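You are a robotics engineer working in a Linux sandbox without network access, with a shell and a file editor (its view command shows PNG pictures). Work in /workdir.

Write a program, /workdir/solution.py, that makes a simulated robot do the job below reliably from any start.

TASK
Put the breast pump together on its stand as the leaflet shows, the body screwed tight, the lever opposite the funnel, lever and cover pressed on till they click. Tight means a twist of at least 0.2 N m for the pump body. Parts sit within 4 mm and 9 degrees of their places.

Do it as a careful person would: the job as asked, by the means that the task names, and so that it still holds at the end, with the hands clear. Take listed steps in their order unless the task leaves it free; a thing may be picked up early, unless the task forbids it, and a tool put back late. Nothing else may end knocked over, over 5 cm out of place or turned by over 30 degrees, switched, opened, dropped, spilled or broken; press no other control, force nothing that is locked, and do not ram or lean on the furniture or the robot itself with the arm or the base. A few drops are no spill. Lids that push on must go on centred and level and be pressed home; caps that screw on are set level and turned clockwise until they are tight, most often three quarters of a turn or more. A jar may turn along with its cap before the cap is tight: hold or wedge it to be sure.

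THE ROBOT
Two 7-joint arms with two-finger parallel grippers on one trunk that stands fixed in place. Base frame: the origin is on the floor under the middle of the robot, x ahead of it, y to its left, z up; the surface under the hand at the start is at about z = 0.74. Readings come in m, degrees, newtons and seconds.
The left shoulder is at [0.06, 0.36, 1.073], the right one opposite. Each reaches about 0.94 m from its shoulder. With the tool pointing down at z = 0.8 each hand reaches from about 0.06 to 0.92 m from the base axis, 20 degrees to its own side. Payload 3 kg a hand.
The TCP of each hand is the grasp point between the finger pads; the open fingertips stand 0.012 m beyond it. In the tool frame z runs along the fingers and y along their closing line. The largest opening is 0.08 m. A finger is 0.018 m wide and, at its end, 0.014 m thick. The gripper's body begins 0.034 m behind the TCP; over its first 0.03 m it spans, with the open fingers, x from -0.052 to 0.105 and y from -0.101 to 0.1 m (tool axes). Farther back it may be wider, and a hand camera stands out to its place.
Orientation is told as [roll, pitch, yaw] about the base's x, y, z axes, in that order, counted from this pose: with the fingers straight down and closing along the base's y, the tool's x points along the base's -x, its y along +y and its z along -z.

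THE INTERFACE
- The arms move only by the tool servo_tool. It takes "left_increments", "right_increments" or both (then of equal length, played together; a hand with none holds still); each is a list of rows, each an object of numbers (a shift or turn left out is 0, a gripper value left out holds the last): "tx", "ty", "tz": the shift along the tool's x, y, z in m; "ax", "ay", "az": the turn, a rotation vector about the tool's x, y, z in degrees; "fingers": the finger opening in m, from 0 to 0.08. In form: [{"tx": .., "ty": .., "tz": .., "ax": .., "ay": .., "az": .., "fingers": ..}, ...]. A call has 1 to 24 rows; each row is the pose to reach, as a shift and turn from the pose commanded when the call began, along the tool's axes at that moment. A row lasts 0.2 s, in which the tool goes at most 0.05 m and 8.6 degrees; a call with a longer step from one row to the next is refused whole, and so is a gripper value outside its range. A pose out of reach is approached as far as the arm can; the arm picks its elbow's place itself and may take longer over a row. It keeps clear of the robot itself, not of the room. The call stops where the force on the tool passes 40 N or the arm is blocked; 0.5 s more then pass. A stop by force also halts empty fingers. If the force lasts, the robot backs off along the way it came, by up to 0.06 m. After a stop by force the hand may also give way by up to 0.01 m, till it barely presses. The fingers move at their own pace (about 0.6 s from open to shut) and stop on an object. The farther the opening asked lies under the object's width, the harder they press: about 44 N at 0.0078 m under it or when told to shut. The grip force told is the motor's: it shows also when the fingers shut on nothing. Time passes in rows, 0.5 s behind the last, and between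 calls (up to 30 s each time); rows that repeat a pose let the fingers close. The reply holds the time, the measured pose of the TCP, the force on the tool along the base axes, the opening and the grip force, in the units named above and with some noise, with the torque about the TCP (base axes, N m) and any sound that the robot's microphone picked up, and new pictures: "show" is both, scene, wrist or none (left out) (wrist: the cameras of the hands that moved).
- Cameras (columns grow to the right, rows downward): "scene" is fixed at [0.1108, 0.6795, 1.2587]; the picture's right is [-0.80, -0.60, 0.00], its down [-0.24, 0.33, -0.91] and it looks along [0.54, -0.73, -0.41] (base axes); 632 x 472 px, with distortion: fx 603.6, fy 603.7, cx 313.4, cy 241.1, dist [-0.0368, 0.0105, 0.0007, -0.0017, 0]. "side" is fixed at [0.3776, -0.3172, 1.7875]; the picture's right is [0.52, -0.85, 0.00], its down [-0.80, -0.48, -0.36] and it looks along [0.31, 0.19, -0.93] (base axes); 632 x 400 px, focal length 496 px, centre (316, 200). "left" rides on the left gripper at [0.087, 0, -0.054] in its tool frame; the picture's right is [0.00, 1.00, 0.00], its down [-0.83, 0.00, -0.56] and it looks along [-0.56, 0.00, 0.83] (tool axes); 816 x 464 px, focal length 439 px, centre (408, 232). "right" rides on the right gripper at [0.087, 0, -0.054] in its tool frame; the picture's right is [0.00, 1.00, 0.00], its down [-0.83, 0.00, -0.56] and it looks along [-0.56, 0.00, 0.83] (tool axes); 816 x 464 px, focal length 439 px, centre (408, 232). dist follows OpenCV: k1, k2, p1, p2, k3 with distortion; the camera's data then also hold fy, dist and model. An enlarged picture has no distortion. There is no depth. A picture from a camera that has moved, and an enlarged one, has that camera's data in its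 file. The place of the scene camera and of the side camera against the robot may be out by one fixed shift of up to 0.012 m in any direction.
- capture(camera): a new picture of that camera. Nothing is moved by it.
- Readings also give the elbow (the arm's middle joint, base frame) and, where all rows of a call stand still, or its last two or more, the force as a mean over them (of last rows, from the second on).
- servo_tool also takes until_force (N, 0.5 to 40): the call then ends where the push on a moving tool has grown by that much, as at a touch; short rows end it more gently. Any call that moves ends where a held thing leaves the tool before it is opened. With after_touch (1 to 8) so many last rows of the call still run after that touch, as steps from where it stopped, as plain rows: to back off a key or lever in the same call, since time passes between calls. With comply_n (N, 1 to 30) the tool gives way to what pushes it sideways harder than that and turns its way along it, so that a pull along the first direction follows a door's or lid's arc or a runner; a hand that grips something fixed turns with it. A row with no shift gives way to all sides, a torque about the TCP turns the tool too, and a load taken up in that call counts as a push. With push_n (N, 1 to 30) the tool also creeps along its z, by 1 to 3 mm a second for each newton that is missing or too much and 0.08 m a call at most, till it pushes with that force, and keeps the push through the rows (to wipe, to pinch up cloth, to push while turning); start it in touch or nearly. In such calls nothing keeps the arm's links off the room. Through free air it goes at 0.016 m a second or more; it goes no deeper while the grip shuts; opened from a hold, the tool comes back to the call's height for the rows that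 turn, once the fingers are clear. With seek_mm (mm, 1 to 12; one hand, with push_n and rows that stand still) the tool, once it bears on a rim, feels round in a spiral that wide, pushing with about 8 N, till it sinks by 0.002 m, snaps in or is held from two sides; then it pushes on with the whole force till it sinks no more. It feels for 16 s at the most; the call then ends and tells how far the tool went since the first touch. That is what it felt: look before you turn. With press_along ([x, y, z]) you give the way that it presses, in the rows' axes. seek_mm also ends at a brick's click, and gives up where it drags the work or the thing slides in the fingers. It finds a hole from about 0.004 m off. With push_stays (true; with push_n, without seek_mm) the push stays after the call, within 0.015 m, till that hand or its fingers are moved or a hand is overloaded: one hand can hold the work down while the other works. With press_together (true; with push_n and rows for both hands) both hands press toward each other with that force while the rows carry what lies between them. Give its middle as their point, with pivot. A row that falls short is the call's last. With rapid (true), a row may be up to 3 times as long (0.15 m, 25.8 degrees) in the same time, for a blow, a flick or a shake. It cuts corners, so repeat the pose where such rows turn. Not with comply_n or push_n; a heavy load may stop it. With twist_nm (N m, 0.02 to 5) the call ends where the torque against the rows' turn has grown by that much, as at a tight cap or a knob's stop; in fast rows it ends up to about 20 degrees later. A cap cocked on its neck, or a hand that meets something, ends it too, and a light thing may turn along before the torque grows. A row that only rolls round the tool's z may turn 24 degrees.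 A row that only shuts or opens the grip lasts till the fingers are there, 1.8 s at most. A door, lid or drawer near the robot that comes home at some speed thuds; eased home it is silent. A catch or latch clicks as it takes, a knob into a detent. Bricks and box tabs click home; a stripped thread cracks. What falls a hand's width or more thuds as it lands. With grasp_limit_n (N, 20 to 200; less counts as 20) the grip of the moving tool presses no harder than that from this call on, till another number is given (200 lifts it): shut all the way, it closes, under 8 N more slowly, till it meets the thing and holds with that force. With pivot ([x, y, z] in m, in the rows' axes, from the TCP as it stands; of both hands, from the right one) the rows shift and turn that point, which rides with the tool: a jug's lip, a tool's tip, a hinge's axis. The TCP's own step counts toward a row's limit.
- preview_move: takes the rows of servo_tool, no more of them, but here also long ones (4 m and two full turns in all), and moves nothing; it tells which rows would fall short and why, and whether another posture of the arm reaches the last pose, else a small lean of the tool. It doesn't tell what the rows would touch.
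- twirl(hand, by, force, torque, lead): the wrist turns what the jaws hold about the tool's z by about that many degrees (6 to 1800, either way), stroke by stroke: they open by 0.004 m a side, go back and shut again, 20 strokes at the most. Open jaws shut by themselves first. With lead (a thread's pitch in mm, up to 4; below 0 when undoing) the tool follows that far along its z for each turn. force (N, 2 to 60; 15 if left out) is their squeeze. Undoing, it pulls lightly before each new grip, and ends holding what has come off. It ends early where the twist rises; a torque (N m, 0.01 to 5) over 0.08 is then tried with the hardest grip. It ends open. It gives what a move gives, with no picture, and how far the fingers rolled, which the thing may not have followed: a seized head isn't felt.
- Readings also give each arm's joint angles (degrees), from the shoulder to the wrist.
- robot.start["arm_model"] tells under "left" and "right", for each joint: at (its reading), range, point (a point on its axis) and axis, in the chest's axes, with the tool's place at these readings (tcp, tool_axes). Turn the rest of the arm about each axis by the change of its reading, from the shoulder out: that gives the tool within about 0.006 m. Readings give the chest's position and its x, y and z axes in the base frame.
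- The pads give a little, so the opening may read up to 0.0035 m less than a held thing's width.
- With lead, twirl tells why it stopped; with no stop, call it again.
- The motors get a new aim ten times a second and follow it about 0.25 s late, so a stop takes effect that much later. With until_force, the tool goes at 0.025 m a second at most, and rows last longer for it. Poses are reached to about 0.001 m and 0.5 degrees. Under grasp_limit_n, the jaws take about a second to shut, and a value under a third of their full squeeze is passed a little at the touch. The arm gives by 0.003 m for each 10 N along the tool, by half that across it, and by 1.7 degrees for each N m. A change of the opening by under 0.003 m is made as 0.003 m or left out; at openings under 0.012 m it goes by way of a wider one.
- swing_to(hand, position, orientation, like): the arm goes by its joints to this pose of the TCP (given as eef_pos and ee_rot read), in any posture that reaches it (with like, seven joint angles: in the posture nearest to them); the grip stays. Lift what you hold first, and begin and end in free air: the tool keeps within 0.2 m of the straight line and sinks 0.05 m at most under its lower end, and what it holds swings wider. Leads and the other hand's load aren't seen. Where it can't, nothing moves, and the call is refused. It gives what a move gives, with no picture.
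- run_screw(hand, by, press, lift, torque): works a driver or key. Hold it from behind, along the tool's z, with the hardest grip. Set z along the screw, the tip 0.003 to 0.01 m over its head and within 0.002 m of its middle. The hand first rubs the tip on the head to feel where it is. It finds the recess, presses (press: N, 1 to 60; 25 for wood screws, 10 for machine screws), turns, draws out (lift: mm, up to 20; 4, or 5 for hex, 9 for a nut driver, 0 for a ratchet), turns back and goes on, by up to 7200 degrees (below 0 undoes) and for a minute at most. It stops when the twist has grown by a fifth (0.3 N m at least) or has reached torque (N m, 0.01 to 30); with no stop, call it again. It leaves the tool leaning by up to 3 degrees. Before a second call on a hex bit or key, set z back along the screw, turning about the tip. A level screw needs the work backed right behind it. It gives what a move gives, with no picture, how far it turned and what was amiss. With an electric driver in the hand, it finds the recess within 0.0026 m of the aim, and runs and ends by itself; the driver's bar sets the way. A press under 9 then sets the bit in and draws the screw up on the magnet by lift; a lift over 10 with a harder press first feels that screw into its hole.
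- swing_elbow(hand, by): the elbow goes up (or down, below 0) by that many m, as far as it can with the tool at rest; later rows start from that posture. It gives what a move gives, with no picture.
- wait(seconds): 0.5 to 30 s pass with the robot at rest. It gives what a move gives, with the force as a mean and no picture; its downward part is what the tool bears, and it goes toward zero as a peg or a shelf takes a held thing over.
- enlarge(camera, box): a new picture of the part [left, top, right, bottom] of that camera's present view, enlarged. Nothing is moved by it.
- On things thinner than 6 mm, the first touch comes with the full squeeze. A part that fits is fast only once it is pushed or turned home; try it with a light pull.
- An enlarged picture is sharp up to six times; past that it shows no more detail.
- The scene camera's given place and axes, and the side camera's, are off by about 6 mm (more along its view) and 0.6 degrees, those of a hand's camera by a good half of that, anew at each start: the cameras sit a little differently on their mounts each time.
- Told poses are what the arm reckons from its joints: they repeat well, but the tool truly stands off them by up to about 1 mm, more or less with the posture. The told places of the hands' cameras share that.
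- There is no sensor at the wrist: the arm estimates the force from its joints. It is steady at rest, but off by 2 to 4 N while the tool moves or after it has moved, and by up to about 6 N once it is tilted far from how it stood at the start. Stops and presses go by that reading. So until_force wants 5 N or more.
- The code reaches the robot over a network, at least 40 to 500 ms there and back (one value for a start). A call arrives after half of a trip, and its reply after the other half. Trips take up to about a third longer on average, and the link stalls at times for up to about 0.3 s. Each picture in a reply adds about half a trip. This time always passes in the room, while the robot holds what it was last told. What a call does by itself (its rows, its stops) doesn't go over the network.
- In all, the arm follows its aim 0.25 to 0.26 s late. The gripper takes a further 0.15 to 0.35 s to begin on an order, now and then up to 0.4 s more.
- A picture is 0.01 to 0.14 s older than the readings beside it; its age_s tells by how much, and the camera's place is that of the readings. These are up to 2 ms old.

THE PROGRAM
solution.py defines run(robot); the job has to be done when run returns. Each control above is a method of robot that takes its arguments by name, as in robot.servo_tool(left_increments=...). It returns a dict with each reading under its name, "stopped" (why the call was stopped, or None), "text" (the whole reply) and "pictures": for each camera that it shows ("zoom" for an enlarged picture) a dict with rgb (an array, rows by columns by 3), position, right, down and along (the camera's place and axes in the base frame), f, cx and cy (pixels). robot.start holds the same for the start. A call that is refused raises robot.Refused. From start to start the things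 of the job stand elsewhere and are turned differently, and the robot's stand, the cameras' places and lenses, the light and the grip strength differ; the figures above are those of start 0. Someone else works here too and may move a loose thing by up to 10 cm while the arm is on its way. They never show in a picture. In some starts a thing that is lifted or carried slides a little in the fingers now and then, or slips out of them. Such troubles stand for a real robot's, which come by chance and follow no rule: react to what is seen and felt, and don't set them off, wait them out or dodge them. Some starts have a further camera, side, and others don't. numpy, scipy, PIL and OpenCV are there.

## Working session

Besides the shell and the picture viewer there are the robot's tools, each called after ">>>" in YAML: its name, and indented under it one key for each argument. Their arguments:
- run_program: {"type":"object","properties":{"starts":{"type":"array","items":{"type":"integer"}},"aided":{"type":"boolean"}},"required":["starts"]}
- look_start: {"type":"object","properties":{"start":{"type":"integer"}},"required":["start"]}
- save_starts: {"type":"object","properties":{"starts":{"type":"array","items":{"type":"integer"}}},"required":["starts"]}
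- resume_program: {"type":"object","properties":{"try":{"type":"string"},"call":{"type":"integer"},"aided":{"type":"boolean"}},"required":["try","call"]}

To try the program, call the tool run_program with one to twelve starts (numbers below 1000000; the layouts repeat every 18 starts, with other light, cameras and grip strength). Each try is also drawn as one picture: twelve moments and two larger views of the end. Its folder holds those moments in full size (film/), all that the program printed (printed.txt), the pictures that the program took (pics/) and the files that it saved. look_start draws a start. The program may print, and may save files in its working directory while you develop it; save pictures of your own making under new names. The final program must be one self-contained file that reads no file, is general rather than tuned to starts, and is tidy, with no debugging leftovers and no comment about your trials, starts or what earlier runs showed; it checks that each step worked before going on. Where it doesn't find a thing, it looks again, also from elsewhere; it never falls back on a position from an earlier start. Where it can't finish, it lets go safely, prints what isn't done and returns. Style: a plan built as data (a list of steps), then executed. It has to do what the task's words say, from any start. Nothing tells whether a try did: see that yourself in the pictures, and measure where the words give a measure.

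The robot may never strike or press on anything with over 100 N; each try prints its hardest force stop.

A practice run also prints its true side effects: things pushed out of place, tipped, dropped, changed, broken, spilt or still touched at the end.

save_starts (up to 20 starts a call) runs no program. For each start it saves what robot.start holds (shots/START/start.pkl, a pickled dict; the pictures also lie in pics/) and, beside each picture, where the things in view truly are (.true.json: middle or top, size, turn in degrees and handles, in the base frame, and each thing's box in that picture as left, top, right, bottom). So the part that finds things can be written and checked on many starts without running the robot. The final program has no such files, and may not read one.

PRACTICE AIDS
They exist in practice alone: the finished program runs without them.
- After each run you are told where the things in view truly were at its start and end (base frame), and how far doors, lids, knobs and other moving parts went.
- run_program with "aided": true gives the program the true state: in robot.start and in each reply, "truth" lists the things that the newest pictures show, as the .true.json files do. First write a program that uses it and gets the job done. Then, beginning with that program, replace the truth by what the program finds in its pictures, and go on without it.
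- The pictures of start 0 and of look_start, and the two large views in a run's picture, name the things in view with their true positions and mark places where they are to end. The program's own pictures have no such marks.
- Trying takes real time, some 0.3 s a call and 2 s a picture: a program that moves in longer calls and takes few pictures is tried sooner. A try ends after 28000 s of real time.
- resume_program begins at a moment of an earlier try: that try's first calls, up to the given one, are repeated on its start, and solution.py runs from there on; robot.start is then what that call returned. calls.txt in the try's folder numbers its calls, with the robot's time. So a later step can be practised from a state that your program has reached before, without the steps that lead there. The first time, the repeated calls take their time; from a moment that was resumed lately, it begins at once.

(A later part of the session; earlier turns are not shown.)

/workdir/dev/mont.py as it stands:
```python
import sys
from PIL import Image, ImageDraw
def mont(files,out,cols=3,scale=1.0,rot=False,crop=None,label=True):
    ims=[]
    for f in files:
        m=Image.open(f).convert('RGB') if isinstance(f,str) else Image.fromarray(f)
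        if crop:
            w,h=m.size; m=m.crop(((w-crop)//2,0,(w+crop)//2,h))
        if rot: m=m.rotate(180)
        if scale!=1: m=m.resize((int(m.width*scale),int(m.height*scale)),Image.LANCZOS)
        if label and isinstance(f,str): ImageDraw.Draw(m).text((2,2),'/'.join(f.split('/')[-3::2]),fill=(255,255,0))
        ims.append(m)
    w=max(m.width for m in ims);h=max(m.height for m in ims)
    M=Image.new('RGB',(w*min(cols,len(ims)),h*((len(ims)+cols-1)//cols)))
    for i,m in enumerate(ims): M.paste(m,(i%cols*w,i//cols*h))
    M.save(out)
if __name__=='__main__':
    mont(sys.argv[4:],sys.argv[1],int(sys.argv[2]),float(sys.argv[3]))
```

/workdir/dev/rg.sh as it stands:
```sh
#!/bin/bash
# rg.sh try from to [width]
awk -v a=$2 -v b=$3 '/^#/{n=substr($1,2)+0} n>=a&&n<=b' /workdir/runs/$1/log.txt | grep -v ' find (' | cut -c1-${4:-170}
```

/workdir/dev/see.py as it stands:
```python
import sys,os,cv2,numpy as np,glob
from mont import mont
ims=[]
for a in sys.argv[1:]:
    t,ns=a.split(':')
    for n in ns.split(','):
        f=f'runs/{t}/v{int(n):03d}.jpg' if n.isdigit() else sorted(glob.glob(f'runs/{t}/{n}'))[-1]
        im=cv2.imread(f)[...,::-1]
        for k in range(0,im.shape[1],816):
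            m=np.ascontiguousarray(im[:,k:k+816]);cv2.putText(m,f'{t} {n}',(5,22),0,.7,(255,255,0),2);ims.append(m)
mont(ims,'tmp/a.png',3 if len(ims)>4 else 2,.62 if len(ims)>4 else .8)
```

View /workdir/tmp/a.png

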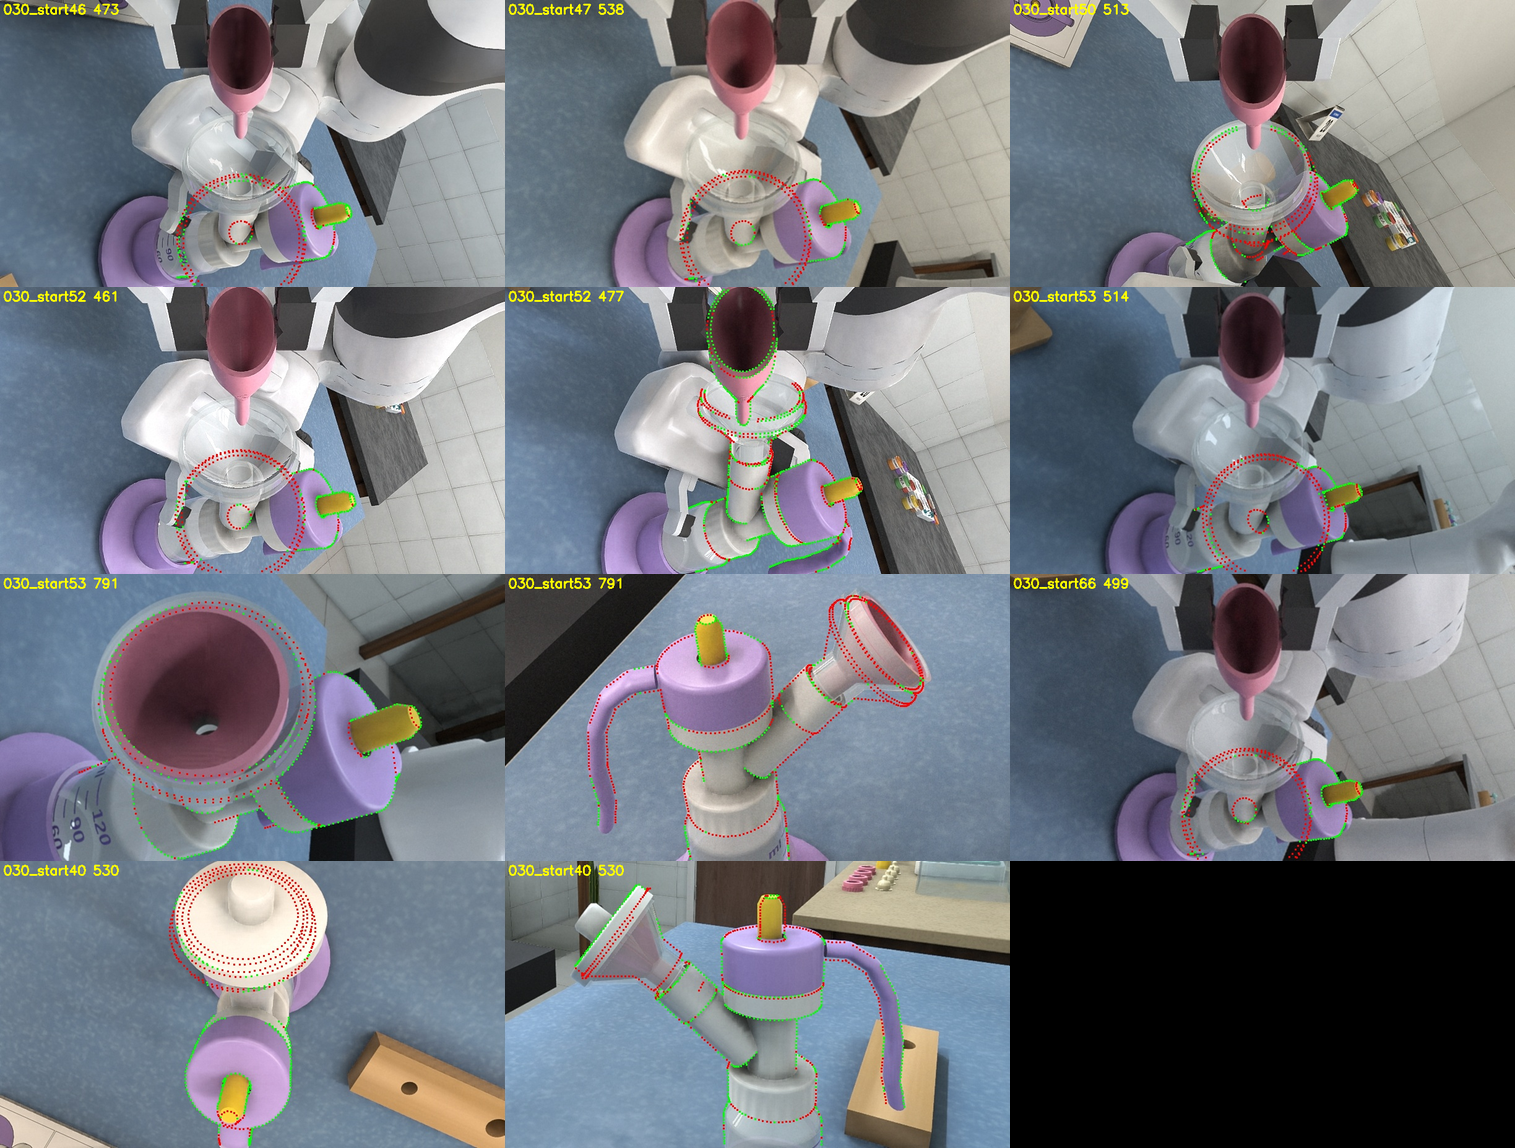

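```bash
cd /workdir && f(){ dev/rg.sh 030_start$1 $2 $3 400 | sed 's/survey.*\(stand([^)]*)\)/survey \1/; s/leaflet([^)]*)//; s/the commanded pose.*//' | cut -c1-${4:-230}; }; echo == 40; f 40 505 615; echo == 66; f 66 499 720 | grep -v " push "
```

```text
== 40
#505 744s brace right -250 6 3.51 [24.5]
#510 752s grip 49 53 [0.07 0.28 0.6] 25.2
#512 753s in hand 0.795 [1.8 -0.2 -2] [-0.9 -2.6 0] v512.jpg
#512 753s measure (0.625 0.625 [0.11 0.59 0.32]) pump [0.53 0.53 -0.5] [-0.11 0.17 -0.76] 0.307 hold [-1.7 0.8 2] v512.jpg
#512 753s line up [-3.5 0.1 -9.3] [1.2 2.1 -0]
#514 756s in hand 0.71 [-0.15 0.38 1.48] [-0.02 0.1 0] v514.jpg
#514 756s measure (0.635 0.635 [0.22 0.66 0.38]) pump [-0.17 -0.26 0.03] [0.07 0.19 -0.09] 0.502 hold [0.4 0.24 -1.47] v514.jpg
#514 756s line up [0.35 -0.27 -0.77] [-0.19 0.16 -0]
#516 760s push 2.02 0 give 0.959 [-0.5 0 2.6] 16.4
#517 762s push 7.6 0.799 give 3.16 [-5.9 -1.6 4.5] 16.4
#518 763s push 13.9 1.54 give 5.42 [-8.8 -2.2 10.9] 16.4
#519 764s TEXT servo_tool heard: snap
#519 764s push 18 2.48 give 7.48 [-11.5 -2.2 14.1] 16.4
#519 764s pushed 1 [-1.7 2.2 0.2]
#526 773s watch right 0.516 [0.63 -0.08 1.02] [0.1 -40.8 120]
#530 776s lost 0.235 v530.jpg
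#530 776s SETBACK the pump isn't where it was
#572 833s survey stand(610 110 763 0) bottle(608 109 800 3) valve(606 108 846 3) body(587 102 873 3) diaphragm(603 108 909 3) stem(602 107 925 3) lever(624 115 879 3) funnel(543 85 912 53) cushion(537 83 916 55) (([0 -0 -0] [-0.09
#572 833s STEP insert cover 1
#572 833s fetch cover left 22.3 0.062 [-3.9 3 11.9] [0.56 -0.43 -0.71] (1.14 inf)
#576 852s inspect 0.713 [518.8 78.8 931.5] v576.jpg
#576 852s fetch cover right 15.6 0.062 [-2.5 9.2 7] [0.26 -0.97 -0] (1.14 inf)
#582 871s inspect 0.759 [516.9 76.6 927.7] v582.jpg
#585 877s grip 60.1 62 [0.23 0.69 -0.11] 41.7
#588 879s in hand 0.756 [-0.3 -1.7 0.2] [0.81 0.19 0] v588.jpg
#588 879s hand over 3.88 [0.93 -0.25 -0.26]
#588 879s meeting 8.4 [0.53 -0.18 0.89] [-7.4 32.5 7.3 113 53.2 90.8 44.1] [43.5 31.3 5.7 107.6 6.8 17.9 42.7]
#594 888s in hand 0.79 [-0.04 0.04 -0.16] [0.42 0.23 0] v594.jpg
#597 894s grip 16.6 18 [-0.25 0.08 -0.62] 42
#602 898s in hand 0.764 [-0.16 0.39 -0] [0.48 0.75 0] v602.jpg
#604 904s brace right -250 6 3.3 [27.3]
#610 917s grip 48.1 53 [0.06 0.29 -0.17] 25.2
#612 918s in hand 0.774 [-0.71 0.21 -0.41] [0.4 1.5 0] v612.jpg
#612 918s lost 0.15 v612.jpg
#612 918s SETBACK the pump isn't where it was
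== 66
#499 775s in hand 0.609 [0.32 -0.06 0.52] [-0.01 -0.14 0.02] v499.jpg
#499 775s lost 0.147 v499.jpg
#499 775s SETBACK the pump isn't where it was
#506 785s STEP insert cushion 1
#508 788s brace right 143 0 2.41 [68.6]
#513 796s grip 49.9 53 [0.29 0.17 0.18] 19.5
#515 797s in hand 0.599 [-0.37 0.03 -0.49] [0.04 -0.04 0.03] v515.jpg
#515 797s lost 0.164 v515.jpg
#515 797s SETBACK the pump isn't where it was
#522 808s aside 0.298 [0.57 0.01 0.74]
#568 869s survey stand(379 -130 763 0) bottle(379 -131 799 0) valve(379 -131 845 0) body(385 -113 873 0) diaphragm(379 -131 908 0) stem(379 -131 924 1) cover(621 496 752 0) cushion(570 10 762 0) (([0 0 -0] [0.4 -0.19 -0.16]) ([-0 
#604 939s survey stand(379 -130 763 0) bottle(379 -131 798 0) valve(379 -131 845 0) body(385 -113 873 0) diaphragm(379 -131 908 0) stem(379 -131 924 1) cover(621 496 752 0) cushion(570 10 762 0) (([0 0 -0] [0.4 -0.19 -0.16]) ([-0 
#604 939s STEP insert lever 2
#606 973s watch right 0.652 [0.49 -0.35 1.06] [-0 -30.8 120]
#610 976s review lever 0.691 (0.472) [0.1 0.2 70.7] 0.0088 v610.jpg
#610 976s SETBACK the lever doesn't sit right
#652 1036s survey stand(379 -130 763 0) bottle(379 -131 799 0) valve(379 -131 846 0) body(377 -113 873 0) diaphragm(379 -131 908 0) stem(379 -131 924 1) cover(621 496 752 0) cushion(570 10 762 0) (([0 0 -0] [0.4 -0.19 -0.16]) ([-0
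#688 1105s survey stand(379 -130 763 0) bottle(379 -131 798 0) valve(379 -131 845 0) body(377 -112 873 0) diaphragm(379 -131 908 0) stem(379 -131 924 1) cover(621 496 752 0) cushion(570 10 762 0) (([0 0 -0] [0.4 -0.19 -0.16]) ([-0
#688 1105s STEP insert lever 3
#688 1105s fetch lever left 3.33 0.051 [0 0 18] [-0 -0 -1] (1.07 1.66)
#692 1139s inspect 0.619 [360.3 -141.3 877.2] v692.jpg
#695 1145s grip 50.1 51 [0.12 0.43 -0.25] 34.9
#698 1148s in hand 0.614 [0.48 0.06 0.39] [0.22 -0.89 0.06] v698.jpg
#701 1153s watch right 0.601 [0.52 -0.29 1.12] [-0 -20.8 135]
#706 1157s in hand 0.728 [-0.36 -0.77 -0.22] [-0.42 1.4 -0] v706.jpg
#706 1157s lost 0.199 v706.jpg
#706 1157s SETBACK the pump isn't where it was
#712 1172s aside 12.7 [0.41 0.08 0.74]
#720 1182s SETBACK the left arm fell short
```

```bash
cd /workdir && f(){ dev/rg.sh 030_start$1 $2 $3 400 | sed 's/survey.*\(stand([^)]*)\)/survey \1/; s/leaflet([^)]*)//; s/the commanded pose.*//' | cut -c1-${4:-230}; }; echo == 51; n=$(grep -m1 "STEP insert funnel" runs/030_start51/log.txt | cut -d' ' -f1 | tr -d '#'); f 51 $n 640; echo == 47; n=$(grep -m1 "STEP screw" runs/030_start47/log.txt | cut -d' ' -f1 | tr -d '#'); f 47 $((n-3)) $((n+190)) 170; for s in 49 50 52 53; do echo == $s; grep -B4 "get hold" runs/030_start$s/log.txt | cut -c1-150; done;  grep -B5 -A4 "slipped" runs/030_start49/log.txt | grep -v find| cut -c1-250
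```

```text
== 51
#445 795s review lever 0.776 (0.649) [0.15 0.36 0.96] 0.00805 v445.jpg
#445 795s STEP insert funnel 0
#445 795s fetch funnel left 1.2 0.0558 [-0 0 65] [0 -0 -1] (0.86 inf)
#449 803s inspect 0.792 [488.3 101 769.6] v449.jpg
#452 810s grip 54.7 55.8 [-0.15 -0.42 -0.18] 41.8
#455 813s in hand 0.725 [-0.61 -0.18 -0.34] [-0.2 0.36 -0] v455.jpg
#457 818s brace right -258 12 3.96 [27.5]
#462 828s grip 52.2 53 [0.27 0.01 -0.02] 25.7
#464 829s in hand 0.764 [0.56 -0.43 0.22] [-0.07 -0.11 0] v464.jpg
#464 829s measure (0.634) pump [-0.23 -0.19 -0.6] [-0.3 0.33 -0.1] 0.577 hold [-0.56 0.43 -0.21] v464.jpg
#464 829s line up [-0.4 -0.3 -11.1] [0.2 0.34 0]
#466 833s in hand 0.758 [1.06 -0.13 -0.37] [0.1 -0.19 0] v466.jpg
#466 833s measure (0.638) pump [0.05 0.02 -0.72] [-0.02 0.19 0.03] 0.732 hold [-0.39 0.99 0.37] v466.jpg
#466 833s line up [-0.49 -0.25 0.24] [0.33 -0.05 -0]
#468 838s push 1.75 0 give 0.33 [-1.5 -0.7 0.9] 54.7
#469 839s push 2.03 1.2 give 0.533 [-1.39 -0.63 1.43] 54.7
#470 841s push 4.76 1.48 give 1.57 [-2.8 -0.6 3.9] 54.7
#470 841s pushed 0 [-0.79 1.07 0.14]
#472 843s in hand 0.75 [-1.13 0.21 0.28] [-0 -0.1 0] v472.jpg
#472 843s measure (0.628) pump [-0.25 -0.02 -1.01] [0.05 -0.06 0.3] 0.653 hold [0.51 -1.05 -0.29] v472.jpg
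#472 843s seen [-0.66 0.44 0.38]
#478 854s watch right 0.484 [0.63 -0.21 1.04] [0 -30.8 105]
#482 858s review funnel 0.418 (0.549) [-4.3 5.1 9.4] 1 v482.jpg
#482 858s SETBACK the funnel doesn't sit right
#524 926s survey stand(648 -39 763 0) bottle(649 -39 799 0) valve(649 -39 846 0) body(630 -41 874 0) diaphragm(648 -39 909 0) stem(648 -39 925 0) lever(670 -38 878 1) cushion(709 205 762 0) cover(772 335 752 0) (([0 -0 -0] [0.2 0.
#524 926s STEP insert funnel 1
#524 926s fetch funnel left 3.53 0.0558 [0 0 65] [-0 -0 -1] (0.897 inf)
#528 946s inspect 0.64 [591.4 -46.1 910.3] v528.jpg
#531 954s grip 58.7 55.8 [0.09 0.33 0.17] 41.8
#534 957s in hand 0.633 [-1.4 -2.3 -0.6] [-2.3 2.7 0] v534.jpg
#536 960s brace right -264 6 3.27 [34.1]
#540 969s TEXT servo_tool stopped in row 7 (right hand): the force on the tool changed by as much as was asked; 
#540 969s SETBACK the right hand met something on its way to a part
#546 977s aside 0.496 [0.45 0.03 0.74]
#550 985s push 0.35 0 give -0.127 [0.36 0.8 0.35] 58.7
#551 987s push 0.41 1.5 give -0.0927 [0.55 0.82 0.41] 58.7
#552 988s push 1.83 2.3 give 0.622 [0.5 1.2 1.8] 58.7
#553 990s push 3.46 2.3 give 1.67 [0.4 1.3 3.5] 58.7
#594 1052s survey stand(648 -39 763 0) bottle(647 -41 800 1) cushion(709 205 762 0) cover(772 335 752 0) funnel(450 26 770 0) lever(657 -90 782 90) (([0 -0 -0] [0.2 0.25 0.23]) ([-0 0 -0] [0.16 0.06 -0.49]))
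#630 1140s survey stand(648 -39 763 0) bottle(647 -39 800 2) cushion(709 205 762 0) cover(772 335 752 0) funnel(450 26 770 0) lever(658 -90 780 90) (([0 -0 -0] [0.2 0.25 0.23]) ([-0 0 -0] [0.16 0.06 -0.49]))
#630 1140s STEP insert valve 2
#632 1175s watch left 0.314 [0.7 0.16 1.04] [0.1 -20.9 -105]
#636 1180s lost 0.235 v636.jpg
#636 1180s SETBACK the pump isn't where it was
== 47
#175 284s watch left 0.426 [0.52 0.35 1.04] [-0 -30.7 -90]
#177 284s review body 0.643 (0.662) [-1.36 0.26 0.93] 1 v177.jpg
#177 284s STEP screw body 0
#177 284s screw 4.35 left 255 638
#182 297s glance (0.653) [-0.23 0.12 0.18] [0.07 0.02 0.12] [5.8 0.3 0.9] v182.jpg
#185 303s grip 49.2 50 [0.15 0.35 0.19] 33
#186 308s stroke 187 [0.7 -0.5 3.9] [0.07 -0.09 -0.03] [71.7 33.1 -29.4 101.7 20 50.3 99.7]
#194 322s glance (0.67) [0.27 0.32 0.13] [0.08 -0.36 -0.22] [5 0.4 0.5] v194.jpg
#197 328s grip 49.5 50 [-0.02 0.5 -0.06] 33
#198 332s stroke 180 [-2.4 -1.6 6.9] [0.12 -0.14 -0.02] [69.2 32.6 -26.7 101.5 18.7 50.1 100.1]
#206 346s glance (0.628) [-0.28 0.48 -0.55] [-0.13 0.43 0.05] [4.4 0.2 0] v206.jpg
#209 352s grip 49.2 50 [-0.28 0.1 0.27] 32.9
#210 357s stroke 180 [-0.9 -1.9 4.2] [0 0.06 -0.03] [69.6 33.1 -27.1 101.1 18.6 50.7 100.3]
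#218 372s glance (0.674) [0.28 -0.26 -0.72] [0.19 0 -0.04] [3.6 0.2 0.2] v218.jpg
#221 378s grip 49.5 50 [-0.12 0.37 -0.2] 32.7
#222 382s stroke 180 [0.2 -1.2 6] [0.02 0.03 0.07] [69.3 33 -26.8 101.3 18.9 50.3 99.4]
#230 396s glance (0.624) [0.15 0.42 -1.07] [-0.13 0.27 0.19] [2.7 0.3 0.4] v230.jpg
#233 403s grip 49.5 50 [0.08 -0.18 -0.46] 33
#234 407s stroke 174 [-0.9 -1.4 6.6] [0 0.1 -0.02] [68.8 33.2 -26.2 100.9 18.1 50.5 94.4]
#242 421s glance (0.673) [0.1 -0.09 -0.77] [0.32 -0.19 -0.17] [1.41 0.33 0.74] v242.jpg
#245 427s grip 49.2 50 [-0.28 0.13 0.14] 32.8
#245 427s brace left 261 6 3.87 [22.8]
#250 439s grip 51 53 [0.03 -0.29 -0.15] 33.1
#252 448s TEXT servo_tool stopped in row 9 (right hand): the torque grew by the amount asked; 
#252 448s tighten 1 [0.2 0 74.2] [0.09 -0.02 -0.38] [-0.33 -0.28 0.21]
#253 449s TEXT servo_tool stopped in row 4 (right hand): the torque grew by the amount asked; 
#253 449s tighten 2 [0.3 0.2 76] [0.11 0 -0.1] [-0.13 -0.22 -0.1]
#257 457s TEXT servo_tool stopped in row 4 (right hand): the torque grew by the amount asked; 
#257 457s tighten 3 [-0.2 0.1 2.3] [0.04 0.3 -0.47] [-0.21 -0.28 0.26]
#263 465s watch left 0.447 [0.57 0.27 1] [-0 -30.7 -105]
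#267 468s review body 0.645 (0.528) [-1.1 2.5 1.5] 1 v267.jpg
#267 468s SETBACK the body hasn't gone down its thread
#311 540s survey stand(520 110 763 0) bottle(519 112 800 2) valve(520 114 847 1) body(531 97 873 0) stem(664 -253 763 0) cover(708 496 752 0) lever(855 -254 761 93) cushi
#311 540s STEP screw body 1
#311 540s screw 4.19 left 255 0
#316 572s glance (0.655) [-0.6 -2.7 0.1] [1.5 0.4 -0.1] [0 0 0] v316.jpg
#319 578s grip 49.5 50 [-0.68 0.09 -0.45] 32.8
#320 580s stroke 11 [-0.7 -1.4 6.6] [-0.01 0.03 -0.02] [34.8 30.6 12.2 101.8 -8.3 48.5 -69]
#327 587s glance (0.673) [0.24 -0.67 -0.02] [-0.02 -0.02 0.01] [0 0 0] v327.jpg
#330 594s grip 49.5 50 [-0.75 0.33 -0.42] 33.2
#330 594s brace left 261 6 3.8 [22.8]
#335 606s grip 51 53 [0.15 -0.4 0.18] 32.9
#336 607s TEXT servo_tool stopped in row 4 (right hand): the torque grew by the amount asked; 
#336 607s tighten 1 [-0 0.2 1.7] [0 -0.01 -0.36] [-0.17 -0.2 0.27]
#337 609s TEXT servo_tool stopped in row 4 (right hand): the torque grew by the amount asked; 
#337 609s tighten 2 [0.1 0.3 3.6] [0.07 0.16 -0.2] [-0.15 -0.2 -0.03]
#338 610s TEXT servo_tool stopped in row 4 (right hand): the torque grew by the amount asked; 
#338 610s tighten 3 [0.1 0.3 5.5] [0.08 0.1 -0.26] [0.08 -0.19 0.07]
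#344 619s watch left 0.453 [0.57 0.27 1] [-0 -30.7 -105]
#348 622s review body 0.661 (0.624) [-0.51 0.23 0.17] 0.999 v348.jpg
#348 622s STEP face body 0
#348 622s face 2.96 left 40 -64.9
#354 643s glance (0.679) [0.05 -0.23 -0.06] [0.05 0.38 -0.09] [0 0 0] v354.jpg
#357 649s grip 49.2 50 [-0.19 0.19 -0.06] 33.4
#358 652s stroke -105 [1.9 1.1 2.9] [0.04 0.05 -0.04] [26.7 31.8 21.3 101.9 -14.9 49.2 15]
#362 656s glance (0.698) [0.23 -0.52 -0.12] [-0.19 0.2 -0.09] [0 0 0] v362.jpg
#362 656s STEP insert diaphragm 0
#362 656s fetch diaphragm left 0.567 0.043 [0 0 29] [-0 -0 -1] (0.157 0.141)
== 49
#423 608s STEP insert cushion 0
#423 608s fetch cushion left 1.73 0.0488 [-0 0 49.5] [0 -0 -1] (0.924 inf)
#427 615s inspect 0.847 [438.5 193.7 761.8] v427.jpg
#430 621s grip 0 48.8 [-0.09 0.37 -0.11] 15.4
#431 622s SETBACK the left hand didn't get hold of a part
== 50
#313 471s STEP insert stem 0
#313 471s fetch stem left 0.599 0.012 [-0 0 37.5] [0 -0 -1] (0.215 0.0658)
#319 483s inspect 0.827 [452 -138.1 763] v319.jpg
#322 488s grip 0 12 [-0.28 0.21 0.27] 26.5
#323 489s SETBACK the left hand didn't get hold of a part
== 52
#630 895s meeting 8.26 [0.61 0.16 0.89] [39.4 41.7 4.5 89.6 6 29.7 -22.6] [-8.8 42.6 9.2 91.4 49.2 93.9 40.8]
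#637 906s in hand 0.608 [-1.7 -0 6] [-0.4 4.3 -0.1] v637.jpg
#640 913s TEXT servo_tool stopped in row 1 (left hand): the held thing left the tool; the commanded pose is now the measured one
#641 915s grip 0.4 48.8 [-0.05 0.38 0.39] 0.2
#642 917s SETBACK the left hand didn't get hold of a part
--
#648 924s hand over 1.58 [1 -0 -0]
#648 924s meeting 7.87 [0.53 -0.19 0.88] [-2.9 36.3 6.8 104.8 39.6 94 -130.5] [39.3 32.7 7.1 98 23.9 40.2 -21.7]
#654 933s in hand 0.711 [10.1 -0.4 4.4] [-1.5 -3.9 0] v654.jpg
#657 940s grip 0 48.8 [0.01 0.08 0.12] 34
#658 947s SETBACK the left hand didn't get hold of a part
== 53
#61 99s STEP insert bottle 0
#61 99s fetch bottle left 0.285 0.037 [-0 0 92] [0 -0 -1] (0.156 0.469)
#65 105s inspect 0.728 [640.1 -12.1 786.9] v065.jpg
#68 111s grip 0 37 [0.65 -0.07 0.36] 18.6
#69 113s SETBACK the left hand didn't get hold of a part
#485 698s meeting 10.3 [0.62 -0.2 0.96] [-18.6 40.4 13.8 110.5 85.1 102.6 -128.7] [27.9 34.9 10.5 92.3 71.6 42.7 -140.8]
#493 720s in hand 0.631 [1.4 1.1 1.9] [1.5 -3.2 -0] v493.jpg
#496 725s grip 37.3 48.8 [0.16 -0.23 -0.05] 31.5
#497 726s TEXT servo_tool stopped in row 1 (left hand): the held thing left the tool; the commanded pose is now the measured one
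#498 728s TEXT wait heard: thud, thud
#499 729s SETBACK the cushion has slipped out of the fingers
```

```bash
cd /workdir && f(){ dev/rg.sh 030_start$1 $2 $3 400 | sed 's/survey.*\(cushion([^)]*)\).*/survey \1/; s/leaflet([^)]*)//; s/the commanded pose.*//' | cut -c1-${4:-200}; }; echo == 49; f 49 431 545; echo == 52; f 52 567 757;  rm -f tmp/a.png; python3 dev/see.py 030_start51:482 030_start49:493 030_start52:637,654 030_start53:687
```

```text
== 49
#431 622s SETBACK the left hand didn't get hold of a part
#473 672s survey cushion(496 180 762 180)
#473 672s STEP insert cushion 1
#473 672s fetch cushion right 5.76 0.0136 [0.6 0.7 3.6] [-0.16 -0.21 0.97] (0.923 inf)
#479 690s inspect 0.848 [497 179.4 761.7] v479.jpg
#482 696s grip 12.7 13.6 [-0.03 -0.19 -0.54] 28.4
#485 698s in hand 0.746 [-1.4 -1.6 -2] [-1.18 0.79 -0.01] v485.jpg
#485 698s hand over 0.946 [-1 0 -0]
#485 698s meeting 10.3 [0.62 -0.2 0.96] [-18.6 40.4 13.8 110.5 85.1 102.6 -128.7] [27.9 34.9 10.5 92.3 71.6 42.7 -140.8]
#493 720s in hand 0.631 [1.4 1.1 1.9] [1.5 -3.2 -0] v493.jpg
#496 725s grip 37.3 48.8 [0.16 -0.23 -0.05] 31.5
#497 726s TEXT servo_tool stopped in row 1 (left hand): the held thing left the tool; 
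#498 728s TEXT wait heard: thud, thud
#499 729s SETBACK the cushion has slipped out of the fingers
#542 784s survey cushion(1.02e+03 -130 755 64)
#542 784s STEP insert cushion 2
#542 784s fetch cushion left inf 0.0488 [-4.2 0 33.6] [0.5 0 0.87] (0.923 inf)
#542 784s SETBACK the cushion can't be reached
== 52
#567 801s in hand 0.644 [-0.03 -0.23 -0.15] [-0.12 -0.09 -0.01] v567.jpg
#567 801s measure (0.661 0.523 [-0.93 0.64 0.43]) pump [-0.9 1.42 0.65] [0.2 0.4 -22] 0.284 hold [-0.23 0.03 0.15] v567.jpg
#567 801s line up [-13.4 -25.9 -16.9] [14.8 -9.3 0]
#567 801s SETBACK the cushion can't be lined up
#574 811s aside 0.311 [0.6 -0.03 0.74]
#580 823s push 3.13 0 give 1.39 [-0.8 -1 3.1] 20.9
#620 868s survey cushion(617 -29 755 65)
#620 868s STEP insert cushion 4
#620 868s fetch cushion right 9.37 0.0136 [-6.8 0 8.8] [0.97 0 -0.26] (1 inf)
#624 887s inspect 0.761 [616.7 -29 754.8] v624.jpg
#627 893s grip 12.5 13.6 [0.05 0.1 -0.06] 25.6
#630 895s in hand 0.819 [-1.9 0.3 -1] [0.14 0.16 -0] v630.jpg
#630 895s hand over 2.3 [-0.97 0 0.26]
#630 895s meeting 8.26 [0.61 0.16 0.89] [39.4 41.7 4.5 89.6 6 29.7 -22.6] [-8.8 42.6 9.2 91.4 49.2 93.9 40.8]
#637 906s in hand 0.608 [-1.7 -0 6] [-0.4 4.3 -0.1] v637.jpg
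#640 913s TEXT servo_tool stopped in row 1 (left hand): the held thing left the tool; 
#641 915s grip 0.4 48.8 [-0.05 0.38 0.39] 0.2
#642 917s SETBACK the left hand didn't get hold of a part
#648 924s STEP insert cushion 5
#648 924s hand over 1.58 [1 -0 -0]
#648 924s meeting 7.87 [0.53 -0.19 0.88] [-2.9 36.3 6.8 104.8 39.6 94 -130.5] [39.3 32.7 7.1 98 23.9 40.2 -21.7]
#654 933s in hand 0.711 [10.1 -0.4 4.4] [-1.5 -3.9 0] v654.jpg
#657 940s grip 0 48.8 [0.01 0.08 0.12] 34
#658 947s SETBACK the left hand didn't get hold of a part
#661 952s TEXT servo_tool stopped in row 2 (right hand): the held thing left the tool; 
#662 953s SETBACK the cushion has slipped out of the fingers
#705 1014s survey  block(660 276 751 0) post(740 -269 787 0) stand(401 31 763 0) bottle(401 32 799 0) valve(401 33 846 0) body(411 46 873 0) diaphragm(401 31 909 0) stem(401 31 924 1) lever(389 13 878
#741 1075s survey  block(660 276 751 0) post(740 -269 787 0) stand(400 31 763 0) bottle(401 32 799 0) valve(401 33 846 0) body(411 46 873 0) diaphragm(401 31 908 0) stem(401 31 924 1) lever(389 13 878
#741 1075s STEP insert cushion 7
#743 1100s watch right 0.451 [0.54 -0.01 1.07] [-0.1 -20.8 135]
#747 1104s review cushion 0.383 (0.657 0.629 [-0.82 0.42 0.52]) [2.5 2 2.2] 1 v747.jpg
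#747 1104s SETBACK the cushion isn't on the pump
#757 1122s END real 1.76e+03 cpu 179
```

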